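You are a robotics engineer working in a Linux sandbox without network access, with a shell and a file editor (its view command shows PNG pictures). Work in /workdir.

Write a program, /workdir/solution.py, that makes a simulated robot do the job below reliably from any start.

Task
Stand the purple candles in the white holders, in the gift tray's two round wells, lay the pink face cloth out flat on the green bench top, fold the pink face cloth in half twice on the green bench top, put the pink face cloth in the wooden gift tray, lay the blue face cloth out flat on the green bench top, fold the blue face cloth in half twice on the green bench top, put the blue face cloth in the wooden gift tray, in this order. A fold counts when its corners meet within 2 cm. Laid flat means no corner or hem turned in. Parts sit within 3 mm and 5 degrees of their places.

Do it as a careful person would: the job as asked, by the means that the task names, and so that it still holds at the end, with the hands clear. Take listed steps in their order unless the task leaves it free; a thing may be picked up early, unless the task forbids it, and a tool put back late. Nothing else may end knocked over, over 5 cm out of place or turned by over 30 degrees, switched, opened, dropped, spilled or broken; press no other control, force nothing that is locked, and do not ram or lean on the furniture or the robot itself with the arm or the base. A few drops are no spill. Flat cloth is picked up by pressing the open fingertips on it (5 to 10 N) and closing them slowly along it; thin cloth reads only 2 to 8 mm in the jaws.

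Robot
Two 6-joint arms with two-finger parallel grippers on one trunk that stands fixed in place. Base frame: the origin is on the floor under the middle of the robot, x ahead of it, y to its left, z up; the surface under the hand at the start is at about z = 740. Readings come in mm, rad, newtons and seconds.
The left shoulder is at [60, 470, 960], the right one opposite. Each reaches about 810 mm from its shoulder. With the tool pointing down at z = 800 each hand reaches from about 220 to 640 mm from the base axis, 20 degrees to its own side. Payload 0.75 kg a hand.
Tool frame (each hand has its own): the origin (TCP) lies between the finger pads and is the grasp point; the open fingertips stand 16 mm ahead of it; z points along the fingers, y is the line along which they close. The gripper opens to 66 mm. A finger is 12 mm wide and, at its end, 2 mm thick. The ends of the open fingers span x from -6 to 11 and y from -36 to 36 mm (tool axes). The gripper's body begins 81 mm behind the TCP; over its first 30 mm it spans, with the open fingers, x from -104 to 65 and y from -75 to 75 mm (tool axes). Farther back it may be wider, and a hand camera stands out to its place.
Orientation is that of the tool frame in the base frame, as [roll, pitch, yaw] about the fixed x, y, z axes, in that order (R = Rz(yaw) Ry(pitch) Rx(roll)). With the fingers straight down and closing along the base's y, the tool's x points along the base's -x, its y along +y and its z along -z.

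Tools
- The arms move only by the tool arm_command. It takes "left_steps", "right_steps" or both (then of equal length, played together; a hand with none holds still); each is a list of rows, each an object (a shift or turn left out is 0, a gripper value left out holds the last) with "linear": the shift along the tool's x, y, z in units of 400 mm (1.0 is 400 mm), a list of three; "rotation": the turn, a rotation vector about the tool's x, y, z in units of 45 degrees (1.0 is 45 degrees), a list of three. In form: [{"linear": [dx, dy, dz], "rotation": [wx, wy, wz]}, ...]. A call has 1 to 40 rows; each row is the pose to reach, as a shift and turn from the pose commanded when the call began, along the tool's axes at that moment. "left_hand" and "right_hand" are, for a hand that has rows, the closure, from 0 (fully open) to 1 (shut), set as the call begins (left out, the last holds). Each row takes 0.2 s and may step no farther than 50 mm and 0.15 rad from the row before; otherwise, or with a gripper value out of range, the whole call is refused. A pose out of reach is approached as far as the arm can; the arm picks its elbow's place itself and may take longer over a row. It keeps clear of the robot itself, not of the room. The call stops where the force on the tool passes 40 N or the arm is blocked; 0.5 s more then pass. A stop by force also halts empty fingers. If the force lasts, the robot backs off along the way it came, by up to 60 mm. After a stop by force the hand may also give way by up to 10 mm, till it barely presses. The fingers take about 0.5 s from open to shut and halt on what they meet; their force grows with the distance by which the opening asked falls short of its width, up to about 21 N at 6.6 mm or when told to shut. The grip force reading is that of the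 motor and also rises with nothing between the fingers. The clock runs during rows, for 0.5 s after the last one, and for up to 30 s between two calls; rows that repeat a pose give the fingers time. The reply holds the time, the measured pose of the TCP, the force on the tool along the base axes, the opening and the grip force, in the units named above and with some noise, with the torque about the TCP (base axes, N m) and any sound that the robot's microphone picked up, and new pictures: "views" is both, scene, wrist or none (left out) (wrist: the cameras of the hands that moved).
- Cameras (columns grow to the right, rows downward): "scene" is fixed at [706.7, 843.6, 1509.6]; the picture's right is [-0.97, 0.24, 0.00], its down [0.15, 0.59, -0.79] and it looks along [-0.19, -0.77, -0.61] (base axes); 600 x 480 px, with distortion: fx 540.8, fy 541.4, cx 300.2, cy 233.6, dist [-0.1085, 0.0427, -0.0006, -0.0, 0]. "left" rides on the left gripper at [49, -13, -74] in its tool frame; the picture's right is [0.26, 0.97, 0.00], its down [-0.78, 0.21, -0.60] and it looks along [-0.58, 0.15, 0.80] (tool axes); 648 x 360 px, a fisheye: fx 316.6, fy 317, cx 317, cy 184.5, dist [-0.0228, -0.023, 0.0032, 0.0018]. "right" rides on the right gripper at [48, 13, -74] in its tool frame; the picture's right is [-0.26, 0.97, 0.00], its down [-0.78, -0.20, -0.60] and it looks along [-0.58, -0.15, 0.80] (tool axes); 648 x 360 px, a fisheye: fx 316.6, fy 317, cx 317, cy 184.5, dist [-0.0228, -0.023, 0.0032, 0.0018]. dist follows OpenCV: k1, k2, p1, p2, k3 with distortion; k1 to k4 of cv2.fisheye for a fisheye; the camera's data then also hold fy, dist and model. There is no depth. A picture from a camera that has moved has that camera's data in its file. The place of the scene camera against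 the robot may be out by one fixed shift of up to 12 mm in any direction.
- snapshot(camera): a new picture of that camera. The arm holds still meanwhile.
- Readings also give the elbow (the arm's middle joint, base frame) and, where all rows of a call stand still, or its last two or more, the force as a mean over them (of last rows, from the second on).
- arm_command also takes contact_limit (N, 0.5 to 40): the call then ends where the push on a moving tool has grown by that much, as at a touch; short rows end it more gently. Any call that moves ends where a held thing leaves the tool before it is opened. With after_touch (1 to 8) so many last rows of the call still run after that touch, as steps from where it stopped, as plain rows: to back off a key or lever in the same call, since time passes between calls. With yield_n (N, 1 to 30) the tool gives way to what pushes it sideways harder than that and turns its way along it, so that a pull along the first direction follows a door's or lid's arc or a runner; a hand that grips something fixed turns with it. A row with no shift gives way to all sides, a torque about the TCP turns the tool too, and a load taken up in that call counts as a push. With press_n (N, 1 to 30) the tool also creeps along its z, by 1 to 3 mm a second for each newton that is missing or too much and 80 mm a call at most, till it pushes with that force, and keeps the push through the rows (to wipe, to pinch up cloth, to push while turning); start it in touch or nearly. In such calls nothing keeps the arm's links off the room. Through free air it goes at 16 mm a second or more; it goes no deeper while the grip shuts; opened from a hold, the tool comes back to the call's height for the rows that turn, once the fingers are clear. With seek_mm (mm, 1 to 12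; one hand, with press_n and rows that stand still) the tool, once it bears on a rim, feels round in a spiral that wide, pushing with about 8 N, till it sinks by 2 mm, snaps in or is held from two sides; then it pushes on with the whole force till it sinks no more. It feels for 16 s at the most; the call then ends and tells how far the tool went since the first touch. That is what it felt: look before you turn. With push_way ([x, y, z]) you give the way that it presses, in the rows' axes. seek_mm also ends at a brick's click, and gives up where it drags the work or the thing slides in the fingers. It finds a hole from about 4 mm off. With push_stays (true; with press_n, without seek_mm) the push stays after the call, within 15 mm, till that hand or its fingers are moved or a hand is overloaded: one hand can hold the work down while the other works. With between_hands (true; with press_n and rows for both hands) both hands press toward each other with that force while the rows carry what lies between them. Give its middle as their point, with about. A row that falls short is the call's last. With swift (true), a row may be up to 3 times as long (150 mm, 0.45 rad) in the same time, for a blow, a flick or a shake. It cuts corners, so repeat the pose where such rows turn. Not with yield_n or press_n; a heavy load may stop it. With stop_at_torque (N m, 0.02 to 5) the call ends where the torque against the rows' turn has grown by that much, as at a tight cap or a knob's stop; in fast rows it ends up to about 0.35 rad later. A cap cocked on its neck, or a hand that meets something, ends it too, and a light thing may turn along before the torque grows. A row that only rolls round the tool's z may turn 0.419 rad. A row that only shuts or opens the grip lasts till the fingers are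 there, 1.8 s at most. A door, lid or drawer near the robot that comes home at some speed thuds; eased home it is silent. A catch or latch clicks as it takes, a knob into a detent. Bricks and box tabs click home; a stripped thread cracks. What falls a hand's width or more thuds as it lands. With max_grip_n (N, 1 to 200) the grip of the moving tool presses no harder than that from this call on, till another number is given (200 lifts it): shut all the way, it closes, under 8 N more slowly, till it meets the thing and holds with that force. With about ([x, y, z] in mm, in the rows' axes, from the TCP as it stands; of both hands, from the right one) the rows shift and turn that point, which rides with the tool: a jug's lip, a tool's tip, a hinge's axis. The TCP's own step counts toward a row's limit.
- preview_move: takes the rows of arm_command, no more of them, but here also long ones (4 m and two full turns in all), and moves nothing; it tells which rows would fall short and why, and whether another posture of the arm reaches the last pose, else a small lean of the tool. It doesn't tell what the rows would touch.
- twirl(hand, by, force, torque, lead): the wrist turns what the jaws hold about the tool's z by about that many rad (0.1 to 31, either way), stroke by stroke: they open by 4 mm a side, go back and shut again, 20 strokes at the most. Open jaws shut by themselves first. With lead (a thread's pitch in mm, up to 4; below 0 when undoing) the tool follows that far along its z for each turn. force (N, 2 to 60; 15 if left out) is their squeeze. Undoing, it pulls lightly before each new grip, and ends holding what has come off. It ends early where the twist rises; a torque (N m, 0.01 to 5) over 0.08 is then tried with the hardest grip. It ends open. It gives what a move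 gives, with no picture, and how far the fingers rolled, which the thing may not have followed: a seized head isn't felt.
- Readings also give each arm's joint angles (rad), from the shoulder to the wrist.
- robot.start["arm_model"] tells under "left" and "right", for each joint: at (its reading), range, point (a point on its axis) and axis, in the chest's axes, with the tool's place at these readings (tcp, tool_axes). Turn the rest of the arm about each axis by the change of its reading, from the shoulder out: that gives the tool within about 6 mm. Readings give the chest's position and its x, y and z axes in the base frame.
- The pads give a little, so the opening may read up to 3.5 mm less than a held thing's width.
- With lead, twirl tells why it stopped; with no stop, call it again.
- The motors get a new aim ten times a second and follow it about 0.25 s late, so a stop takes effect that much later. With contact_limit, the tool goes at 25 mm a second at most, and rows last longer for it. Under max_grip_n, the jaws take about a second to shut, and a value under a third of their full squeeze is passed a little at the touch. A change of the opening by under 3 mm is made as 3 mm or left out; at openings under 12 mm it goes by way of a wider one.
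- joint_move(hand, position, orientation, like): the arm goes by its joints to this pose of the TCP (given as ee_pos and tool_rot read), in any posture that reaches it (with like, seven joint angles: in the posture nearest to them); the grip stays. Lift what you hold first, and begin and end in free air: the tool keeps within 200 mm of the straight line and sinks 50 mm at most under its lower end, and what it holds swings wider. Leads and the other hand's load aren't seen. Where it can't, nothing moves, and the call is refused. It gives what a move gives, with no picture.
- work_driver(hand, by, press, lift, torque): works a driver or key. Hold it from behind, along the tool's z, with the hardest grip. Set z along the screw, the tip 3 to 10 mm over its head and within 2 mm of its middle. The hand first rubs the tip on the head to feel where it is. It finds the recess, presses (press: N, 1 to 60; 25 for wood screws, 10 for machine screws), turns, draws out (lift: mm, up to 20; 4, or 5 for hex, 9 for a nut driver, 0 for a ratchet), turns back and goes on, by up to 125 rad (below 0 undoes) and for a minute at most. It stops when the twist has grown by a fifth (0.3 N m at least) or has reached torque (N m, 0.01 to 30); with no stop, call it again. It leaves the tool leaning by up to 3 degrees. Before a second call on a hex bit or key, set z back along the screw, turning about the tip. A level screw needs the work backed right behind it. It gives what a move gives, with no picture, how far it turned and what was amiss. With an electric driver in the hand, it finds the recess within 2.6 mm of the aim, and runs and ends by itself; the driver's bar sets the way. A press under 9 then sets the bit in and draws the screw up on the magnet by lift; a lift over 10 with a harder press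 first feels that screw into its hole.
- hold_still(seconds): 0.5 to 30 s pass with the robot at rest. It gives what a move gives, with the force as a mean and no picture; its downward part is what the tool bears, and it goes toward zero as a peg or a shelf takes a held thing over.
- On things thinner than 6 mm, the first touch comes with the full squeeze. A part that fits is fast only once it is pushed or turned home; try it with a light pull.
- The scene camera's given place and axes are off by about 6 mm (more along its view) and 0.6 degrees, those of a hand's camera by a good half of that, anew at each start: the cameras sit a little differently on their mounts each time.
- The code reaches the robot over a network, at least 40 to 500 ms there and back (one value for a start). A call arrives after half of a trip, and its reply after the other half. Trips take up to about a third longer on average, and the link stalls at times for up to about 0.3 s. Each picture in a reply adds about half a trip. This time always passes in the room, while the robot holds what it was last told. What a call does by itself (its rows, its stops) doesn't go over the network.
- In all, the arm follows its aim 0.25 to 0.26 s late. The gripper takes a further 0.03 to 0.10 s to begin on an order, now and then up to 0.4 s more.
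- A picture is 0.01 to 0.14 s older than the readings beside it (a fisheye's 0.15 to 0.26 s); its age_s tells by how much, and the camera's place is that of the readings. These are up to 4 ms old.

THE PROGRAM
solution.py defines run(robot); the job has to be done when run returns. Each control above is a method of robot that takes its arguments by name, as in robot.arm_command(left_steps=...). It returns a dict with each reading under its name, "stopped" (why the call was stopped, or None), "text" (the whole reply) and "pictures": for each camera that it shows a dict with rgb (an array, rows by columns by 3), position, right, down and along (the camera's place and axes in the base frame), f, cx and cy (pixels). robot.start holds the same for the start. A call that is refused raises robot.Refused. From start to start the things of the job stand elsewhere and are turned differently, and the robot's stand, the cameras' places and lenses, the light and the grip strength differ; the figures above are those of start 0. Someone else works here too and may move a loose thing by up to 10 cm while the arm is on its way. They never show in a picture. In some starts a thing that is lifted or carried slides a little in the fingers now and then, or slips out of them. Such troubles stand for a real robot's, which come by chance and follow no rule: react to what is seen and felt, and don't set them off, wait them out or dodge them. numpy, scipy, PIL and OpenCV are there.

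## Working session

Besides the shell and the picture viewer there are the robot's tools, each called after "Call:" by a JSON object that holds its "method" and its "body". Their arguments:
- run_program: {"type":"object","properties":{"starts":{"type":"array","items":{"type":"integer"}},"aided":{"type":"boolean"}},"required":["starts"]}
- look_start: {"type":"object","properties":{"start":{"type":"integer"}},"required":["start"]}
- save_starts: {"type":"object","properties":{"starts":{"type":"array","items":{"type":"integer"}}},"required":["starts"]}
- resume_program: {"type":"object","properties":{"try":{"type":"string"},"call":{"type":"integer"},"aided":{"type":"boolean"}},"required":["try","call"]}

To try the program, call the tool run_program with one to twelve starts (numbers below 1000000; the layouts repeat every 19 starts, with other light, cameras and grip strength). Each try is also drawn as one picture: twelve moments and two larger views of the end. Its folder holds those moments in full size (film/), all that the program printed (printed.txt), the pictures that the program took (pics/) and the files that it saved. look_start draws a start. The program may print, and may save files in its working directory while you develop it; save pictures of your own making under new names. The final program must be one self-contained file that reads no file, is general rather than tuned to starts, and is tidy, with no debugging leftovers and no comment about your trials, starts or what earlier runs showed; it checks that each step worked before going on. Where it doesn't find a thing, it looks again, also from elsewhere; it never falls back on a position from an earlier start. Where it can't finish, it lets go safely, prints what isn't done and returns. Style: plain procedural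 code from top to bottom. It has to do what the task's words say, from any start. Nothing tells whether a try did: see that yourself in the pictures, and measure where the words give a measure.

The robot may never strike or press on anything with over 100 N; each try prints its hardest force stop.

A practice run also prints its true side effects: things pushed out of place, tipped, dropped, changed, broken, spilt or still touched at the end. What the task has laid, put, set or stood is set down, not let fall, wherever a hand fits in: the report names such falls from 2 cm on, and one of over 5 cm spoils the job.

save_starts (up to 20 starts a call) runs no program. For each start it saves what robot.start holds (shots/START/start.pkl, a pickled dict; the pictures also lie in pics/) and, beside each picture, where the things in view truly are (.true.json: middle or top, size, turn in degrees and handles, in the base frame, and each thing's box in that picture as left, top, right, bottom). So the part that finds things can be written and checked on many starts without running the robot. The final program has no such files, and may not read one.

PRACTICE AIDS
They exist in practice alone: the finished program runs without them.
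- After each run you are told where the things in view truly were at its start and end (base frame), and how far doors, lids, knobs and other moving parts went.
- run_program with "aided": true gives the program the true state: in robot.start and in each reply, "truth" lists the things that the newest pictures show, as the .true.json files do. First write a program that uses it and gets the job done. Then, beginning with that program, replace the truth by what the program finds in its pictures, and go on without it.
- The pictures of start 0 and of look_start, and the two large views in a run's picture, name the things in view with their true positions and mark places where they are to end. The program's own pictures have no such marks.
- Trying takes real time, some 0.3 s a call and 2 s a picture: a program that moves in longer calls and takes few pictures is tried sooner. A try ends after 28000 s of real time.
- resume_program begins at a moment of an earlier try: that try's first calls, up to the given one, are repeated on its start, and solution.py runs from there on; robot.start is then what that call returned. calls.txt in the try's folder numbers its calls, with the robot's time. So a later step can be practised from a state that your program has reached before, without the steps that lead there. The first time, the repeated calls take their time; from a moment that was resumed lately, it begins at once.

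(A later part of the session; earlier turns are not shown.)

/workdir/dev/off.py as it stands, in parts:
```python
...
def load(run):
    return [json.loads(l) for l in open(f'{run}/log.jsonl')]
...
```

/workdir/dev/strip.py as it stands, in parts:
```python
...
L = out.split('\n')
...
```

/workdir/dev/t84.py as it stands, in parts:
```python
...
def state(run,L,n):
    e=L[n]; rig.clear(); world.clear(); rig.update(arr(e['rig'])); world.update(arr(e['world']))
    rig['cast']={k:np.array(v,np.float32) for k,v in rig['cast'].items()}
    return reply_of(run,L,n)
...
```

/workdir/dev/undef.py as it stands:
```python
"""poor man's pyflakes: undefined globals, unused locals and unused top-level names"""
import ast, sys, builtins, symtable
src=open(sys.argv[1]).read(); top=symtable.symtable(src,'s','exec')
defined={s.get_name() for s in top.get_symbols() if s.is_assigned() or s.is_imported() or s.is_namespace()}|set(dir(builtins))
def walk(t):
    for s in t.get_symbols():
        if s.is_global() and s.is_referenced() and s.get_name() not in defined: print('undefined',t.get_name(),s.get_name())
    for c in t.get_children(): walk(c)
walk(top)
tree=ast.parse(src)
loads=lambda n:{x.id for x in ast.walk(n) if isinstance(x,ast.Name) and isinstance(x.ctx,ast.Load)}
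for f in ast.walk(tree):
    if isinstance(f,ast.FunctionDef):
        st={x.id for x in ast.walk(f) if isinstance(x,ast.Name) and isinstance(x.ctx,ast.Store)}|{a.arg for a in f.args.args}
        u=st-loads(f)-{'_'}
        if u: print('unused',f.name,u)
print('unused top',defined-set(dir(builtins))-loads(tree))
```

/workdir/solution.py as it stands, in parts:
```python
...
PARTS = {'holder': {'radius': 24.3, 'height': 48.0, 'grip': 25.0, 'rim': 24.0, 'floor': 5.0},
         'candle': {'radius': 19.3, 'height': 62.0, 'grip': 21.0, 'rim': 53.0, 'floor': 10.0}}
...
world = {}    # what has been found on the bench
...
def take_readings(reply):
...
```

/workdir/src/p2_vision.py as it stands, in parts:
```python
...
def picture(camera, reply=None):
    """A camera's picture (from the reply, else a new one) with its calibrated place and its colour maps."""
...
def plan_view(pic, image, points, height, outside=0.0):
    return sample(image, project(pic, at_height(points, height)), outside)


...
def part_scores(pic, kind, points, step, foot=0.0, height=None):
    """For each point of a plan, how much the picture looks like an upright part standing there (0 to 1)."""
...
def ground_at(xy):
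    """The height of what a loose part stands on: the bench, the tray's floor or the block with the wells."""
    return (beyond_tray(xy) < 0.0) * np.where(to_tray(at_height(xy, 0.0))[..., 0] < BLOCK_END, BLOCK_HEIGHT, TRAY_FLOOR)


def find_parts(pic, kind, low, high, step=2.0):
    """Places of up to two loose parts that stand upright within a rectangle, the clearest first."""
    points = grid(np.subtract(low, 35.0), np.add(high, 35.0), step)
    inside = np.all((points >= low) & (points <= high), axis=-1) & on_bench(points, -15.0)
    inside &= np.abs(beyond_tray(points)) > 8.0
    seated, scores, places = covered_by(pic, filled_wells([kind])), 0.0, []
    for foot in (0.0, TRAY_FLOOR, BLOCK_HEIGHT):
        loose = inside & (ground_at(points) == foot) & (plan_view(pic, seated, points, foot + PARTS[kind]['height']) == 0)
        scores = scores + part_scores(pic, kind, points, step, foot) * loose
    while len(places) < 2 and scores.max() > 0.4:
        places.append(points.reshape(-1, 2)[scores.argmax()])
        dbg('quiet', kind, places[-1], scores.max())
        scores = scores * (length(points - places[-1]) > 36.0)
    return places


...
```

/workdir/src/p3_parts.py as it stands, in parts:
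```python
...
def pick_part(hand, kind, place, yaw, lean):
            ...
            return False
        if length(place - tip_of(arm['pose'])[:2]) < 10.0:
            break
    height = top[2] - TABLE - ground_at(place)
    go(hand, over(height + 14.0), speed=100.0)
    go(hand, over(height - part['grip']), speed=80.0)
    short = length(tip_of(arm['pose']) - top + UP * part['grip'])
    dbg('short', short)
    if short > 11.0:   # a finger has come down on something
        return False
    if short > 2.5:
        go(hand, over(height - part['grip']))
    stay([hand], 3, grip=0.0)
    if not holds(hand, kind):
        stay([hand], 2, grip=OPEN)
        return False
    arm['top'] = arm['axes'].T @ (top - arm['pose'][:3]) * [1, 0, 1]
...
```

```bash
cd /workdir; sed -i 's/if short > 11.0: /if short > 13.0: /' src/p3_parts.py; ./build.sh /dev/null; (cd dev; timeout 300 python3 mock.py | tail -3); echo; python3 dev/strip.py /workdir/solution.py; python3 dev/undef.py solution.py; python3 -m py_compile solution.py; awk 'length>120{print FILENAME": "FNR}' solution.py; wc -l solution.py; grep -n "dbg\|tell(\|dump(\|open(\|TRUTH\|truth" solution.py; grep -n "#" solution.py | cut -c1-150; sed -n '/^def spread_out/,/^def has_shape/p' solution.py
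```

```text
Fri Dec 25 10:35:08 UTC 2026
Corners look 4 mm apart in the tray.
101 [True, np.True_, True, np.True_] [302.  37.] 31 42 42
4 9 15 20 26 26 
1847 lines; over 120: 1 over 130: 0 max 122
unused take_holds {'doubts'}
unused top set()
solution.py: 663
1846 solution.py
18:FINGERTIP = np.array([3.0, 0.0, 16.0])   # middle between the fingertips, tool frame
20:ROW_SHIFT, ROW_TURN = 49.0, 0.147        # the most that one row steps
22:ARM, REACH = 605.0, 585.0                # shoulder to wrist: stretched out, and with a reserve
25:# How far each joint's aim must lead it against friction.
27:# How far the joints' readings and the shoulder's place may be off, and the posture in which this matters least.
30:# The outermost points of a hand, tool frame.
36:TRAY_HALF = np.array([200.0, 90.0])      # tray frame: x from the wells' end to the far end, z from the bench top
41:# A part is gripped so far below its top; rim and floor are the heights of the hollow that it goes into.
45:CLOTH, LAYER = 257.0, 5.5                # a face cloth's side and thickness
46:THIN = 3.6                               # a single layer reads less than this in the jaws
47:SPOTS = {'pink': 106.0, 'blue': -40.0}   # where along the tray each cloth is to lie
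48:MOVES = 100                              # the most moves spent on one cloth
49:# Looks at a hold: the distance back, the distance past the place, how far to search.
51:# How close a fold's corners must look.
53:# Where the uppermost corner is to lie, from the lowest (forward, left): by hand in the first fold, and in the second.
55:# How far an upper half creeps to the right as it is laid, for each mm of the cloth's y and each rad of its yaw.
57:# How far a finger that slides under a folded cloth takes the lowest corner along (forward, left).
59:# The sides, their tolerance and the largest misfit of a cloth: flat, folded once, folded twice and in the tray.
63:BENCH_GREEN = np.array([-0.21, 0.0, -0.21])   # logarithms of its red, green and blue, against its green
64:HUES = {'pink': (-14, 30, 0.10), 'purple': (38, 85, 0.20), 'blue': (105, 165, 0.16),   # from, to, least chroma
67:rig = {}      # the robot and, for each hand, its readings and its calibration
68:world = {}    # what has been found on the bench
75:# ---------------------------------------------------------------- geometry
171:# ---------------------------------------------------------------- readings and moves
317:# ---------------------------------------------------------------- pictures
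401:# ---------------------------------------------------------------- fitting models to edges
445:# ---------------------------------------------------------------- the tray, the bench and the hands' calibration
547:        found[0] = known[0]   # shadows pass for the tray's ends, so only a clear shift along it counts
622:# ---------------------------------------------------------------- holders and candles
698:# ---------------------------------------------------------------- getting to know the bench
754:# ---------------------------------------------------------------- holders and candles
843:    if short > 13.0:   # a finger has come down on something
1088:# ---------------------------------------------------------------- seeing cloth
1266:# ---------------------------------------------------------------- taking hold of cloth
1418:# ---------------------------------------------------------------- laying a cloth out flat
1549:# ---------------------------------------------------------------- folding and packing
1631:        extra[hand][0] -= np.clip(lag - 1.0, -6.0, 6.0)   # corners that lag behind were not drawn quite taut
1734:# ---------------------------------------------------------------- the job
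def spread_out(name, outline, both_hands, doubts):
    """One move toward a flat cloth: lay it down by a hem if both hands can take one, else draw it out by a corner."""
    corners = outline_corners(outline)
    for corner in corners:
        corner['merit'] *= np.prod([trust for place, trust in doubts if length(corner['place'] - place) < 38.0])
        corner['merit'] *= 1.0 if on_bench(corner['place'], -20.0) else 0.3
    hems = []
    for merit, *pair in hem_holds(outline, corners):
        for left, right in (pair, pair[::-1]):
            uncrossed = unit(left['place'] - right['place'])[1]
            if both_hands and merit > 0.33 and uncrossed > -0.35:
                hems.append((merit + 0.01 * uncrossed, {'left': left, 'right': right}))
    middle = outline.mean(axis=0)
    toward_camera = unit(world['eye'][:2] - middle)
    corners.sort(key=lambda corner: -corner['merit'] * (1.0 + 0.3 * unit(corner['place'] - middle) @ toward_camera))
    edges = [outline_hold(outline, index) for index in range(0, len(outline), 15)]
    options = [holds for _, holds in sorted(hems, key=lambda hem: -hem[0])]
    options += [{hand: hold} for choice in (corners, edges) for hand in HANDS for hold in choice]
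    for holds in options:
        if pinch_poses(holds):
            if take_holds(name, holds, doubts):
                doubts[:] = lay_down(holds) if len(holds) == 2 else drag_out(*holds)
            return len(holds)
    raise GiveUp('the %s face cloth is out of reach' % name)


def make_room(name, pic, doubts):
    """Draw a cloth that waits its turn out of the place where the other one is spread; False if there is no need."""
    outline = cloth_outline(pic, name)
    if outline is None:
        return False
    inside = np.minimum(575.0 - outline[:, 0], work_line() + CLOTH / 2 + 30.0 - outline[:, 1])
    index = (inside - sum(100.0 * (length(outline - place) < 30.0) for place, _ in doubts)).argmax()
    holds = {'left': outline_hold(outline, index)}
    if inside.max() < 0.0 or not pinch_poses(holds):
        return False
    if take_holds(name, holds, doubts):
        aside = [640.0, world['bench'][1, 1] - 90.0]
        way = [raised('left', 120.0)] + [reaching('left', at_height(aside, height), 0.0) for height in (120.0, 35.0)]
        carry([{'left': pose} for pose in way])
        let_go_of_cloth(['left'])
    return True


# ---------------------------------------------------------------- folding and packing

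def look_down_on(name, corners, layers, foot=0.0):
    """Look from right above at near corners of a folded cloth; gives the corners of the layers that show at each."""
    paths = {}
    for hand, corner in corners.items():
        yaw = bearing(corner['sides'][0][1]) - 0.9 * SIDE[hand]
        tip = at_height(corner['place'] + turned([10.0, 13.0 * SIDE[hand]], yaw), 100.0)
        paths[hand] = [raised(hand, 100.0), reaching(hand, tip, yaw, -0.12 * heading(yaw))]
    reply = move(paths, speed=170.0, grip=OPEN, rest=2, views='wrist')
    return {hand: layer_corners(picture(hand, reply), name, corner, layers, foot) for hand, corner in corners.items()}


def lowest_corner(points):
    """Of the corners that two layers show, that of the lower one."""
    return points[length(points - points[0]).argmax()]


def corners_meet(points, when):
    """Whether corners lie as close as a fold needs them; the layers' thickness makes them look a little wider apart."""
    apart, limit = length(points[:, None] - points).max(), MEET[when] + world['leeway']
    print('Corners look %.0f mm apart %s%s.' % (apart, when, '' if apart < limit else '; doing it over'))
    return apart < limit


def correction(corner):
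    """What to add to the aim for a corner (forward, left), by how it came to lie in the folds so far."""
    return -sum(world['misses'][corner], np.zeros(2)) / (len(world['misses'][corner]) + 2.5)


def note_miss(corner, offset):
    miss = offset - OFFSETS[corner]
    if length(miss) < 35.0:
        world['misses'][corner].append(np.clip(miss, -14.0, 14.0) - correction(corner))


def far_corners(shape):
    return {hand: corner_of(shape, 1, SIDE[hand], 17.0) for hand in HANDS}


def fold_once(name, shape):
    """Bring the far corners onto the near ones with both hands; False unless they are then seen to meet.

    Drawing the cloth taut first tells how much of it went into the fingers. The upper half is laid a little slack,
    as it becomes the inner one in the second fold, which takes up less cloth.
    """
    holds, (forward, left) = far_corners(shape), shape['axes']
    if not take_holds(name, holds, []):
        return False
    goals = {hand: corner_of(shape, -1, SIDE[hand], hold['inset']) for hand, hold in holds.items()}
    creep = CREEP @ np.array([shape['middle'][1] + 10.0, bearing(forward)])
    extra = {hand: correction(hand) + [4.0 * np.clip(rig[hand]['width'], 2.0, 4.5) - 17.4 - 1.5 * SIDE[hand], creep]
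             for hand in HANDS}
    taut = {hand: reaching(hand, at_height(tip_of(rig[hand]['pose'])[:2] + 18.0 * forward, 9.0), rig[hand]['pose'][3],
                           rig[hand]['pose'][4:]) for hand in HANDS}
    if carry([taut], speed=60.0) is None:
        return False
    starts = {hand: rig[hand]['pose'] for hand in HANDS}
    for hand, goal in goals.items():
        goal['place'] += holds[hand]['place'] - far_corners(shape)[hand]['place'] + 38.0 * forward

    def station(share, height, twist=0.0, slack=0.0):
        poses = {}
        for hand, goal in goals.items():
            start, tip, along = starts[hand], tip_of(starts[hand])[:2], goal['sides'][0][0]
            gathered = np.clip(CLOTH - (tip - goal['place']) @ forward, 8.0, 42.0)
            end = (goal['place'] + goal['inset'] * along + gathered * forward + extra[hand] @ shape['axes']
                   + slack * (26.5 * along - 4.0 * left))
            yaw = start[3] + min(1.0, 2 * share) * wrap(bearing(along) - start[3])
            poses[hand] = reaching(hand, at_height(tip * (1 - share) + end * share, height), yaw - SIDE[hand] * twist,
                                   start[4:] * (1 - share) + 0.28 * heading(yaw) * share)
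        return poses

    arc = [(0.06, 38.0), (0.25, 82.0), (0.5, 98.0, 0.1), (0.7, 86.0, 0.25), (0.83, 62.0, 0.35)]
    reply = carry([station(*step) for step in arc], speed=120.0, rest=2, views='wrist')
    if reply is None:
        return False
    expected = [goal['place'] for goal in goals.values()]
    for hand, goal in goals.items():
        sight_hold(picture(hand, reply), name, goal, 26, 0.2, 0.7)
    lag = np.subtract(expected, [goal['place'] for goal in goals.values()]).mean(axis=0) @ forward
    for hand in HANDS:
        extra[hand][0] -= np.clip(lag - 1.0, -6.0, 6.0)   # corners that lag behind were not drawn quite taut
    if carry([station(0.96, 28.0, 0.0, 1.0), station(1.0, 13.0, 0.0, 1.0)], speed=60.0, rest=1) is None:
        return False
    let_go_of_cloth(HANDS, 30.0)
    seen = look_down_on(name, goals, 2)
    for hand, points in seen.items():
        note_miss(hand, shape['axes'] @ (points[0] - lowest_corner(points)))
    return all(corners_meet(points, 'after one fold') for points in seen.values())


def fold_again(name, shape):
    """Draw the strip to the left and turn its left half over like a page; False unless all corners are seen to meet."""
    hand, lean, held = 'left', 0.15, corner_of(shape, -1, 1, 38.0)
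    if not scoop(hand, name, held, 2, lean, 5.5, [(-9.0, 45.0, 6.5)]):
        return False
    tip, span, inset = tip_of(rig[hand]['pose'])[:2], CLOTH - 33.0, held['inset']

    def page(place, height, roll, axis, twist=0.0):
        yaw = bearing(axis) - np.pi / 2 - twist
        return {hand: rolled_pose(hand, at_height(place, height), yaw, lean - 0.5 * twist, roll * axis)}

    x, axis = max(tip[0], 350.0), heading(np.pi / 2 - 0.07)
    nearest = next((y for y in range(0, 200, 5) if in_reach(hand, page([x, y], 25.0, 0.5, axis)[hand])), 200.0)
    start = np.array([x, max(nearest + span - 15.0, world['tray'][1] + 215.0 + span, tip[1] + 25.0)])
    if not carry([{hand: shifted(rig[hand]['pose'], UP * 14.0)}, page(start, 20.0, -0.45, axis)], speed=120.0, rest=1):
        return False
    start = tip_of(rig[hand]['pose'])[:2]

    def tail_at(place):
        along = turned(unit(start - place), np.arcsin(min(1.0, inset / length(start - place))))
        forward = turned(along, -np.pi / 2)
        return {'place': place, 'sides': [(along, forward), (forward, along)], 'inset': inset}

    watched = tail_at(start - span * axis - (inset + 19.0) * turned(axis, -np.pi / 2))
    lower = look_down_on(name, {'right': watched}, 2)['right']
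    park(['right'])
    watched, corner = tail_at(watched['place']), tail_at(watched['place'])
    forward, along = axes = np.array(corner['sides'][1])

    def station(share, height, roll, twist=0.0, back=0.0):
        end = corner['place'] + (correction('second') + [inset + 6.0, 32.0]) @ axes
        return page(start + share * (end - start) - back * forward, height, roll, along, twist)

    arc = [(0.06, 42.0, -0.3), (0.25, 78.0, -0.1), (0.5, 92.0, 0.2, 0.1, 9.0), (0.66, 84.0, 0.35, 0.2, 17.0),
           (0.8, 66.0, 0.4, 0.3, 24.0)]
    reply = carry([station(*step) for step in arc], speed=120.0, rest=2, views='wrist')
    if reply is None:
        return False
    sight_hold(picture(hand, reply), name, corner, 18, 0.2, 0.55)
    if carry([station(0.94, 46.0, 0.45, 0.0, 4.0), station(1.0, 36.0, 0.45)], speed=60.0, rest=1) is None:
        return False
    stay([hand], 2, grip=58.0)
    go(hand, station(1.08, 60.0, 0.4)[hand], station(1.1, 90.0, 0.3)[hand], speed=80.0)
    park([hand])
    upper = look_down_on(name, {'right': watched}, 4)['right']
    note_miss('second', axes @ (upper[0] - lowest_corner(lower)))
    return corners_meet(np.vstack([lower, upper, lowest_corner(lower) + PUSHED_IN @ axes]), 'after two folds')


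def put_in_tray(name, shape):
    """Carry the folded cloth by its open edge and lay it in the tray; False if it didn't get there."""
    find_tray(picture('scene'))
    hand, corner, (forward, inward) = 'right', corner_of(shape, -1, -1, 42.0), shape['axes']
    rise = [(8.0, 22.0, 0.75), (32.0, 68.0, 0.7), (62.0, 117.0, 0.7), (62.0, 165.0, 0.7)]
    way = [(48.0, 165.0, 0.7), (43.0, 117.0, 0.7), (3.0, 72.0, 0.56), (-28.0, 38.0, 0.42), (-42.0, 22.0, 0.42)]
    yaw = world['tray'][2]

    def lifted(inside, height, roll, lean):
        tip = at_height(corner['place'] + corner['inset'] * forward + inside * inward, height)
        return rolled_pose(hand, tip, bearing(forward), lean, roll * inward)

    def station(across, height, roll, lean):
        tip = from_tray([SPOTS[name] + 8.0 - shape['sides'][0] / 2 + corner['inset'], across, height])
        return rolled_pose(hand, tip, yaw, lean, roll * heading(yaw + np.pi / 2))

    def reaches(lean):
        poses = [lifted(45.0 + inside, height, roll, lean) for inside, height, roll in [(-15.0, 10.0, 0.37)] + rise]
        return all(in_reach(hand, pose) for pose in poses + [station(*step, lean) for step in way])

    lean = next(filter(reaches, np.arange(-0.2, 0.7, 0.05)), 0.7)
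    if not scoop(hand, name, corner, 4, lean, 6.0, [(-9.0, 49.0, 24.0), (12.0, 28.0, 23.0), (25.0, 15.0, 16.0)]):
        return False
    depth = (tip_of(rig[hand]['pose'])[:2] - corner['place']) @ inward
    up = [{hand: lifted(depth + inside, height, roll, lean)} for inside, height, roll in rise]
    down = [{hand: station(*step, lean)} for step in way]
    if not (carry(up[:2], speed=80.0, rest=2) and carry(up[2:] + down[:1], speed=120.0, rest=2)
            and carry(down[1:], speed=80.0, rest=1)):
        return False
    stay([hand], 2, grip=34.0)
    go(hand, station(-58.0, 50.0, 0.37, lean), station(-72.0, 100.0, 0.4, lean), speed=80.0)
    return True


def take_out(shape):
    """Pinch a cloth in the tray by its uppermost corner and draw it out on the bench again."""
    tip = at_height(corner_of(shape, -1, -1, 0.0)['place'] + [30.0, 42.0] @ shape['axes'], 18.0)
    go('right', raised('right', 110.0), reaching('right', tip + UP * 90.0, world['tray'][2]))
    touch_down({'right': reaching('right', tip, world['tray'][2])}, 62.0, 7.0)
    stay(['right'], 7, grip=0.0, max_grip_n=7.0, **pressing(['right'], 7.0))
    stay(['right'], 2, grip=0.0, max_grip_n=200.0)
    return drag_out('right') if holding(['right']) else free_hands()


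# ---------------------------------------------------------------- the job

def has_shape(shape, folds):
```

```bash
cd /workdir; sed -n 663p solution.py; python3 - <<'E'
def sub(f,a,b):
    s=open(f).read(); assert s.count(a)==1,(f,a,s.count(a)); open(f,'w').write(s.replace(a,b))
sub('src/p2_vision.py',"# ---------------------------------------------------------------- holders and candles","# ---------------------------------------------------------------- seeing holders and candles")
sub('src/p3_parts.py',"# ---------------------------------------------------------------- holders and candles","# ---------------------------------------------------------------- standing holders and candles")
sub('src/p2_vision.py',"""        loose = inside & (ground_at(points) == foot) & (plan_view(pic, seated, points, foot + PARTS[kind]['height']) == 0)
        scores = scores + part_scores(pic, kind, points, step, foot) * loose
""","""        loose = plan_view(pic, seated, points, foot + PARTS[kind]['height']) == 0
        scores = scores + part_scores(pic, kind, points, step, foot) * (inside & loose & (ground_at(points) == foot))
""")
E
./build.sh /dev/null; (cd dev; timeout 300 python3 mock.py | tail -2); echo; python3 dev/strip.py /workdir/solution.py; python3 dev/undef.py solution.py; python3 -m py_compile solution.py; sed -n '/^def pick_part/,/^def pose_for_foot/p;/^def pack_cloth/,$p' solution.py; python3 - <<'E'
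import sys; sys.path.insert(0,'/workdir/dev')
from t84 import *
r='/workdir/runs/043_start0'; L=load(r)
for n in (8,50):
    for cam in L[n]['pics']:
        rep=state(r,L,n); take_readings(rep); pic=picture(cam,rep); print(n,cam,[find_parts(pic,k,*world['bench']) for k in PARTS])
E
cp -r src src_044; cp solution.py src_044/solution_tidy.txt
```

```text
        loose = inside & (ground_at(points) == foot) & (plan_view(pic, seated, points, foot + PARTS[kind]['height']) == 0)
101 [True, np.True_, True, np.True_] [302.  37.] 31 42 42
4 9 15 20 26 26 
1847 lines; over 120: 0 over 130: 0 max 120
unused take_holds {'doubts'}
unused top set()
def pick_part(hand, kind, place, yaw, lean):
    """Close in on a part by the hand's camera, grip it near its top and lift it; False if it isn't held."""
    arm, part = rig[hand], PARTS[kind]

    def over(height):
        return pose_at(hand, at_height(place, ground_at(place) + height), yaw, lean * heading(yaw))

    go(hand, raised(hand, 115.0), over(115.0), grip=OPEN)
    for search in (45.0, 20.0, 20.0):
        pic = picture(hand, go(hand, over(92.0), speed=120.0, rest=2, views='wrist'))
        seen = find_parts(pic, kind, place - search, place + search, 1.0)
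        if not seen:
            world['in_vain'].append(place)
            return False
        top = at_height(seen[0], ground_at(seen[0]) + part['height'])
        top = fit_part(pic, kind, top, UP, np.array([0.01, 0.01, 1e-3, 4.0, 4.0, 3.0]))[0]
        place = top[:2]
        if not in_reach(hand, shifted(over(part['height']), np.r_[-12.0 * heading(arm_bearing(hand, place)), 0.0])):
            return False
        if length(place - tip_of(arm['pose'])[:2]) < 10.0:
            break
    height = top[2] - TABLE - ground_at(place)
    go(hand, over(height + 14.0), speed=100.0)
    go(hand, over(height - part['grip']), speed=80.0)
    short = length(tip_of(arm['pose']) - top + UP * part['grip'])
    if short > 13.0:   # a finger has come down on something
        return False
    if short > 2.5:
        go(hand, over(height - part['grip']))
    stay([hand], 3, grip=0.0)
    if not holds(hand, kind):
        stay([hand], 2, grip=OPEN)
        return False
    arm['top'] = arm['axes'].T @ (top - arm['pose'][:3]) * [1, 0, 1]
    arm['axis'] = unit(arm['axes'].T @ UP * [1, 0, 1])
    reply = go(hand, shifted(arm['pose'], UP * 22.0), speed=120.0, rest=1, views='wrist')
    if holds(hand, kind):
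        see_held_part(hand, kind, picture(hand, reply), 0.02)
    return holds(hand, kind)


def pose_for_foot(hand, kind, foot, yaw):
def pack_cloth(name, waiting):
    """Lay a cloth out flat, fold it twice and put it in the tray; what doesn't come out well is done over."""
    folds, fumbles, doubts, widest, stale, shoves = 0, 0, [], 0.0, 0, 0
    for moves in range(MOVES):
        world['leeway'] = np.interp(moves, [30, 85], [0.0, 4.0])
        doubts += free_hands()
        pic, outline = find_cloth(name)
        if waiting and folds == 0 and shoves < 4 and make_room(waiting, pic, doubts):
            shoves += 1
            continue
        shape = shape_in_tray(name, pic)
        if shape is not None:
            if folds == 3 and lies_packed(name, shape):
                return
            folds, doubts = 0, take_out(shape)
            continue
        shape = rectangle(outline)
        if folds == 3 or fumbles == 3 or not has_shape(shape, folds):
            folds = 0
        if folds == 0 and (fumbles == 3 or not ready_to_fold(shape)):
            fumbles, stale, widest = 0, 0 if area(outline) > 1.03 * widest else stale + 1, max(widest, area(outline))
            if spread_out(name, outline, stale < 2, doubts) == 1:
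                stale, widest = 0, 0.0
            continue
        done = (fold_once, fold_again, put_in_tray)[folds](name, shape)
        folds, fumbles = (folds + 1, 0) if done else (folds, fumbles + 1)
        doubts, widest, stale = [], 0.0, 0
    raise GiveUp('the %s face cloth does not come out neatly' % name)


def look_over_tray():
    """With the hands clear, make sure that the candles and both cloths are in the tray."""
    pic = picture('scene', park(views='scene'))
    find_tray(pic)
    for well in WELLS:
        place = from_tray(np.r_[well, 0.0])[:2]
        points = grid(place - 36.0, place + 37.0, 2.0)
        scores = part_scores(pic, 'candle', points, 2.0, PARTS['candle']['floor'] + 40.0, 22.0)
        if scores[14:23, 14:23].max() < 0.4:
            raise GiveUp('a candle does not show in its well')
    for name in SPOTS:
        if shape_in_tray(name, pic) is None:
            raise GiveUp('the %s face cloth does not show in the tray' % name)


def let_go_safely():
    """Set down what the hands hold and take them out of the way."""
    for hand in HANDS:
        if any(holds(hand, kind) for kind in PARTS):
            pose = rig[hand]['pose']
            go(hand, shifted(pose, UP * (TABLE + 10.0 - tip_of(pose)[2])), speed=25.0, contact_limit=7.0)
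            let_go_of_part(hand)
    free_hands()
    park()


def run(robot):
    to_do = ['standing the candles in their holders in the wells',
             'flattening, folding and packing the pink face cloth',
             'flattening, folding and packing the blue face cloth',
             'the last look at the packed tray']
    set_up(robot)
    try:
        survey()
        stand_candles()
        print('Done: %s.' % to_do.pop(0))
        pack_cloth('pink', 'blue')
        print('Done: %s.' % to_do.pop(0))
        pack_cloth('blue', None)
        print('Done: %s.' % to_do.pop(0))
        look_over_tray()
        print('The gift tray is packed.')
    except (GiveUp, robot.Refused) as problem:
        print('Stopped: %s. Not done: %s.' % (problem, '; '.join(to_do)))
        let_go_safely()
8 scene [[array([ 459.45, -109.8 ]), array([335.45,  34.2 ])], [array([371.45, -53.8 ]), array([391.45, 144.2 ])]]
50 right [[array([ 407.45, -255.8 ])], [array([367.45, -61.8 ])]]
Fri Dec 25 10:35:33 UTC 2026
```

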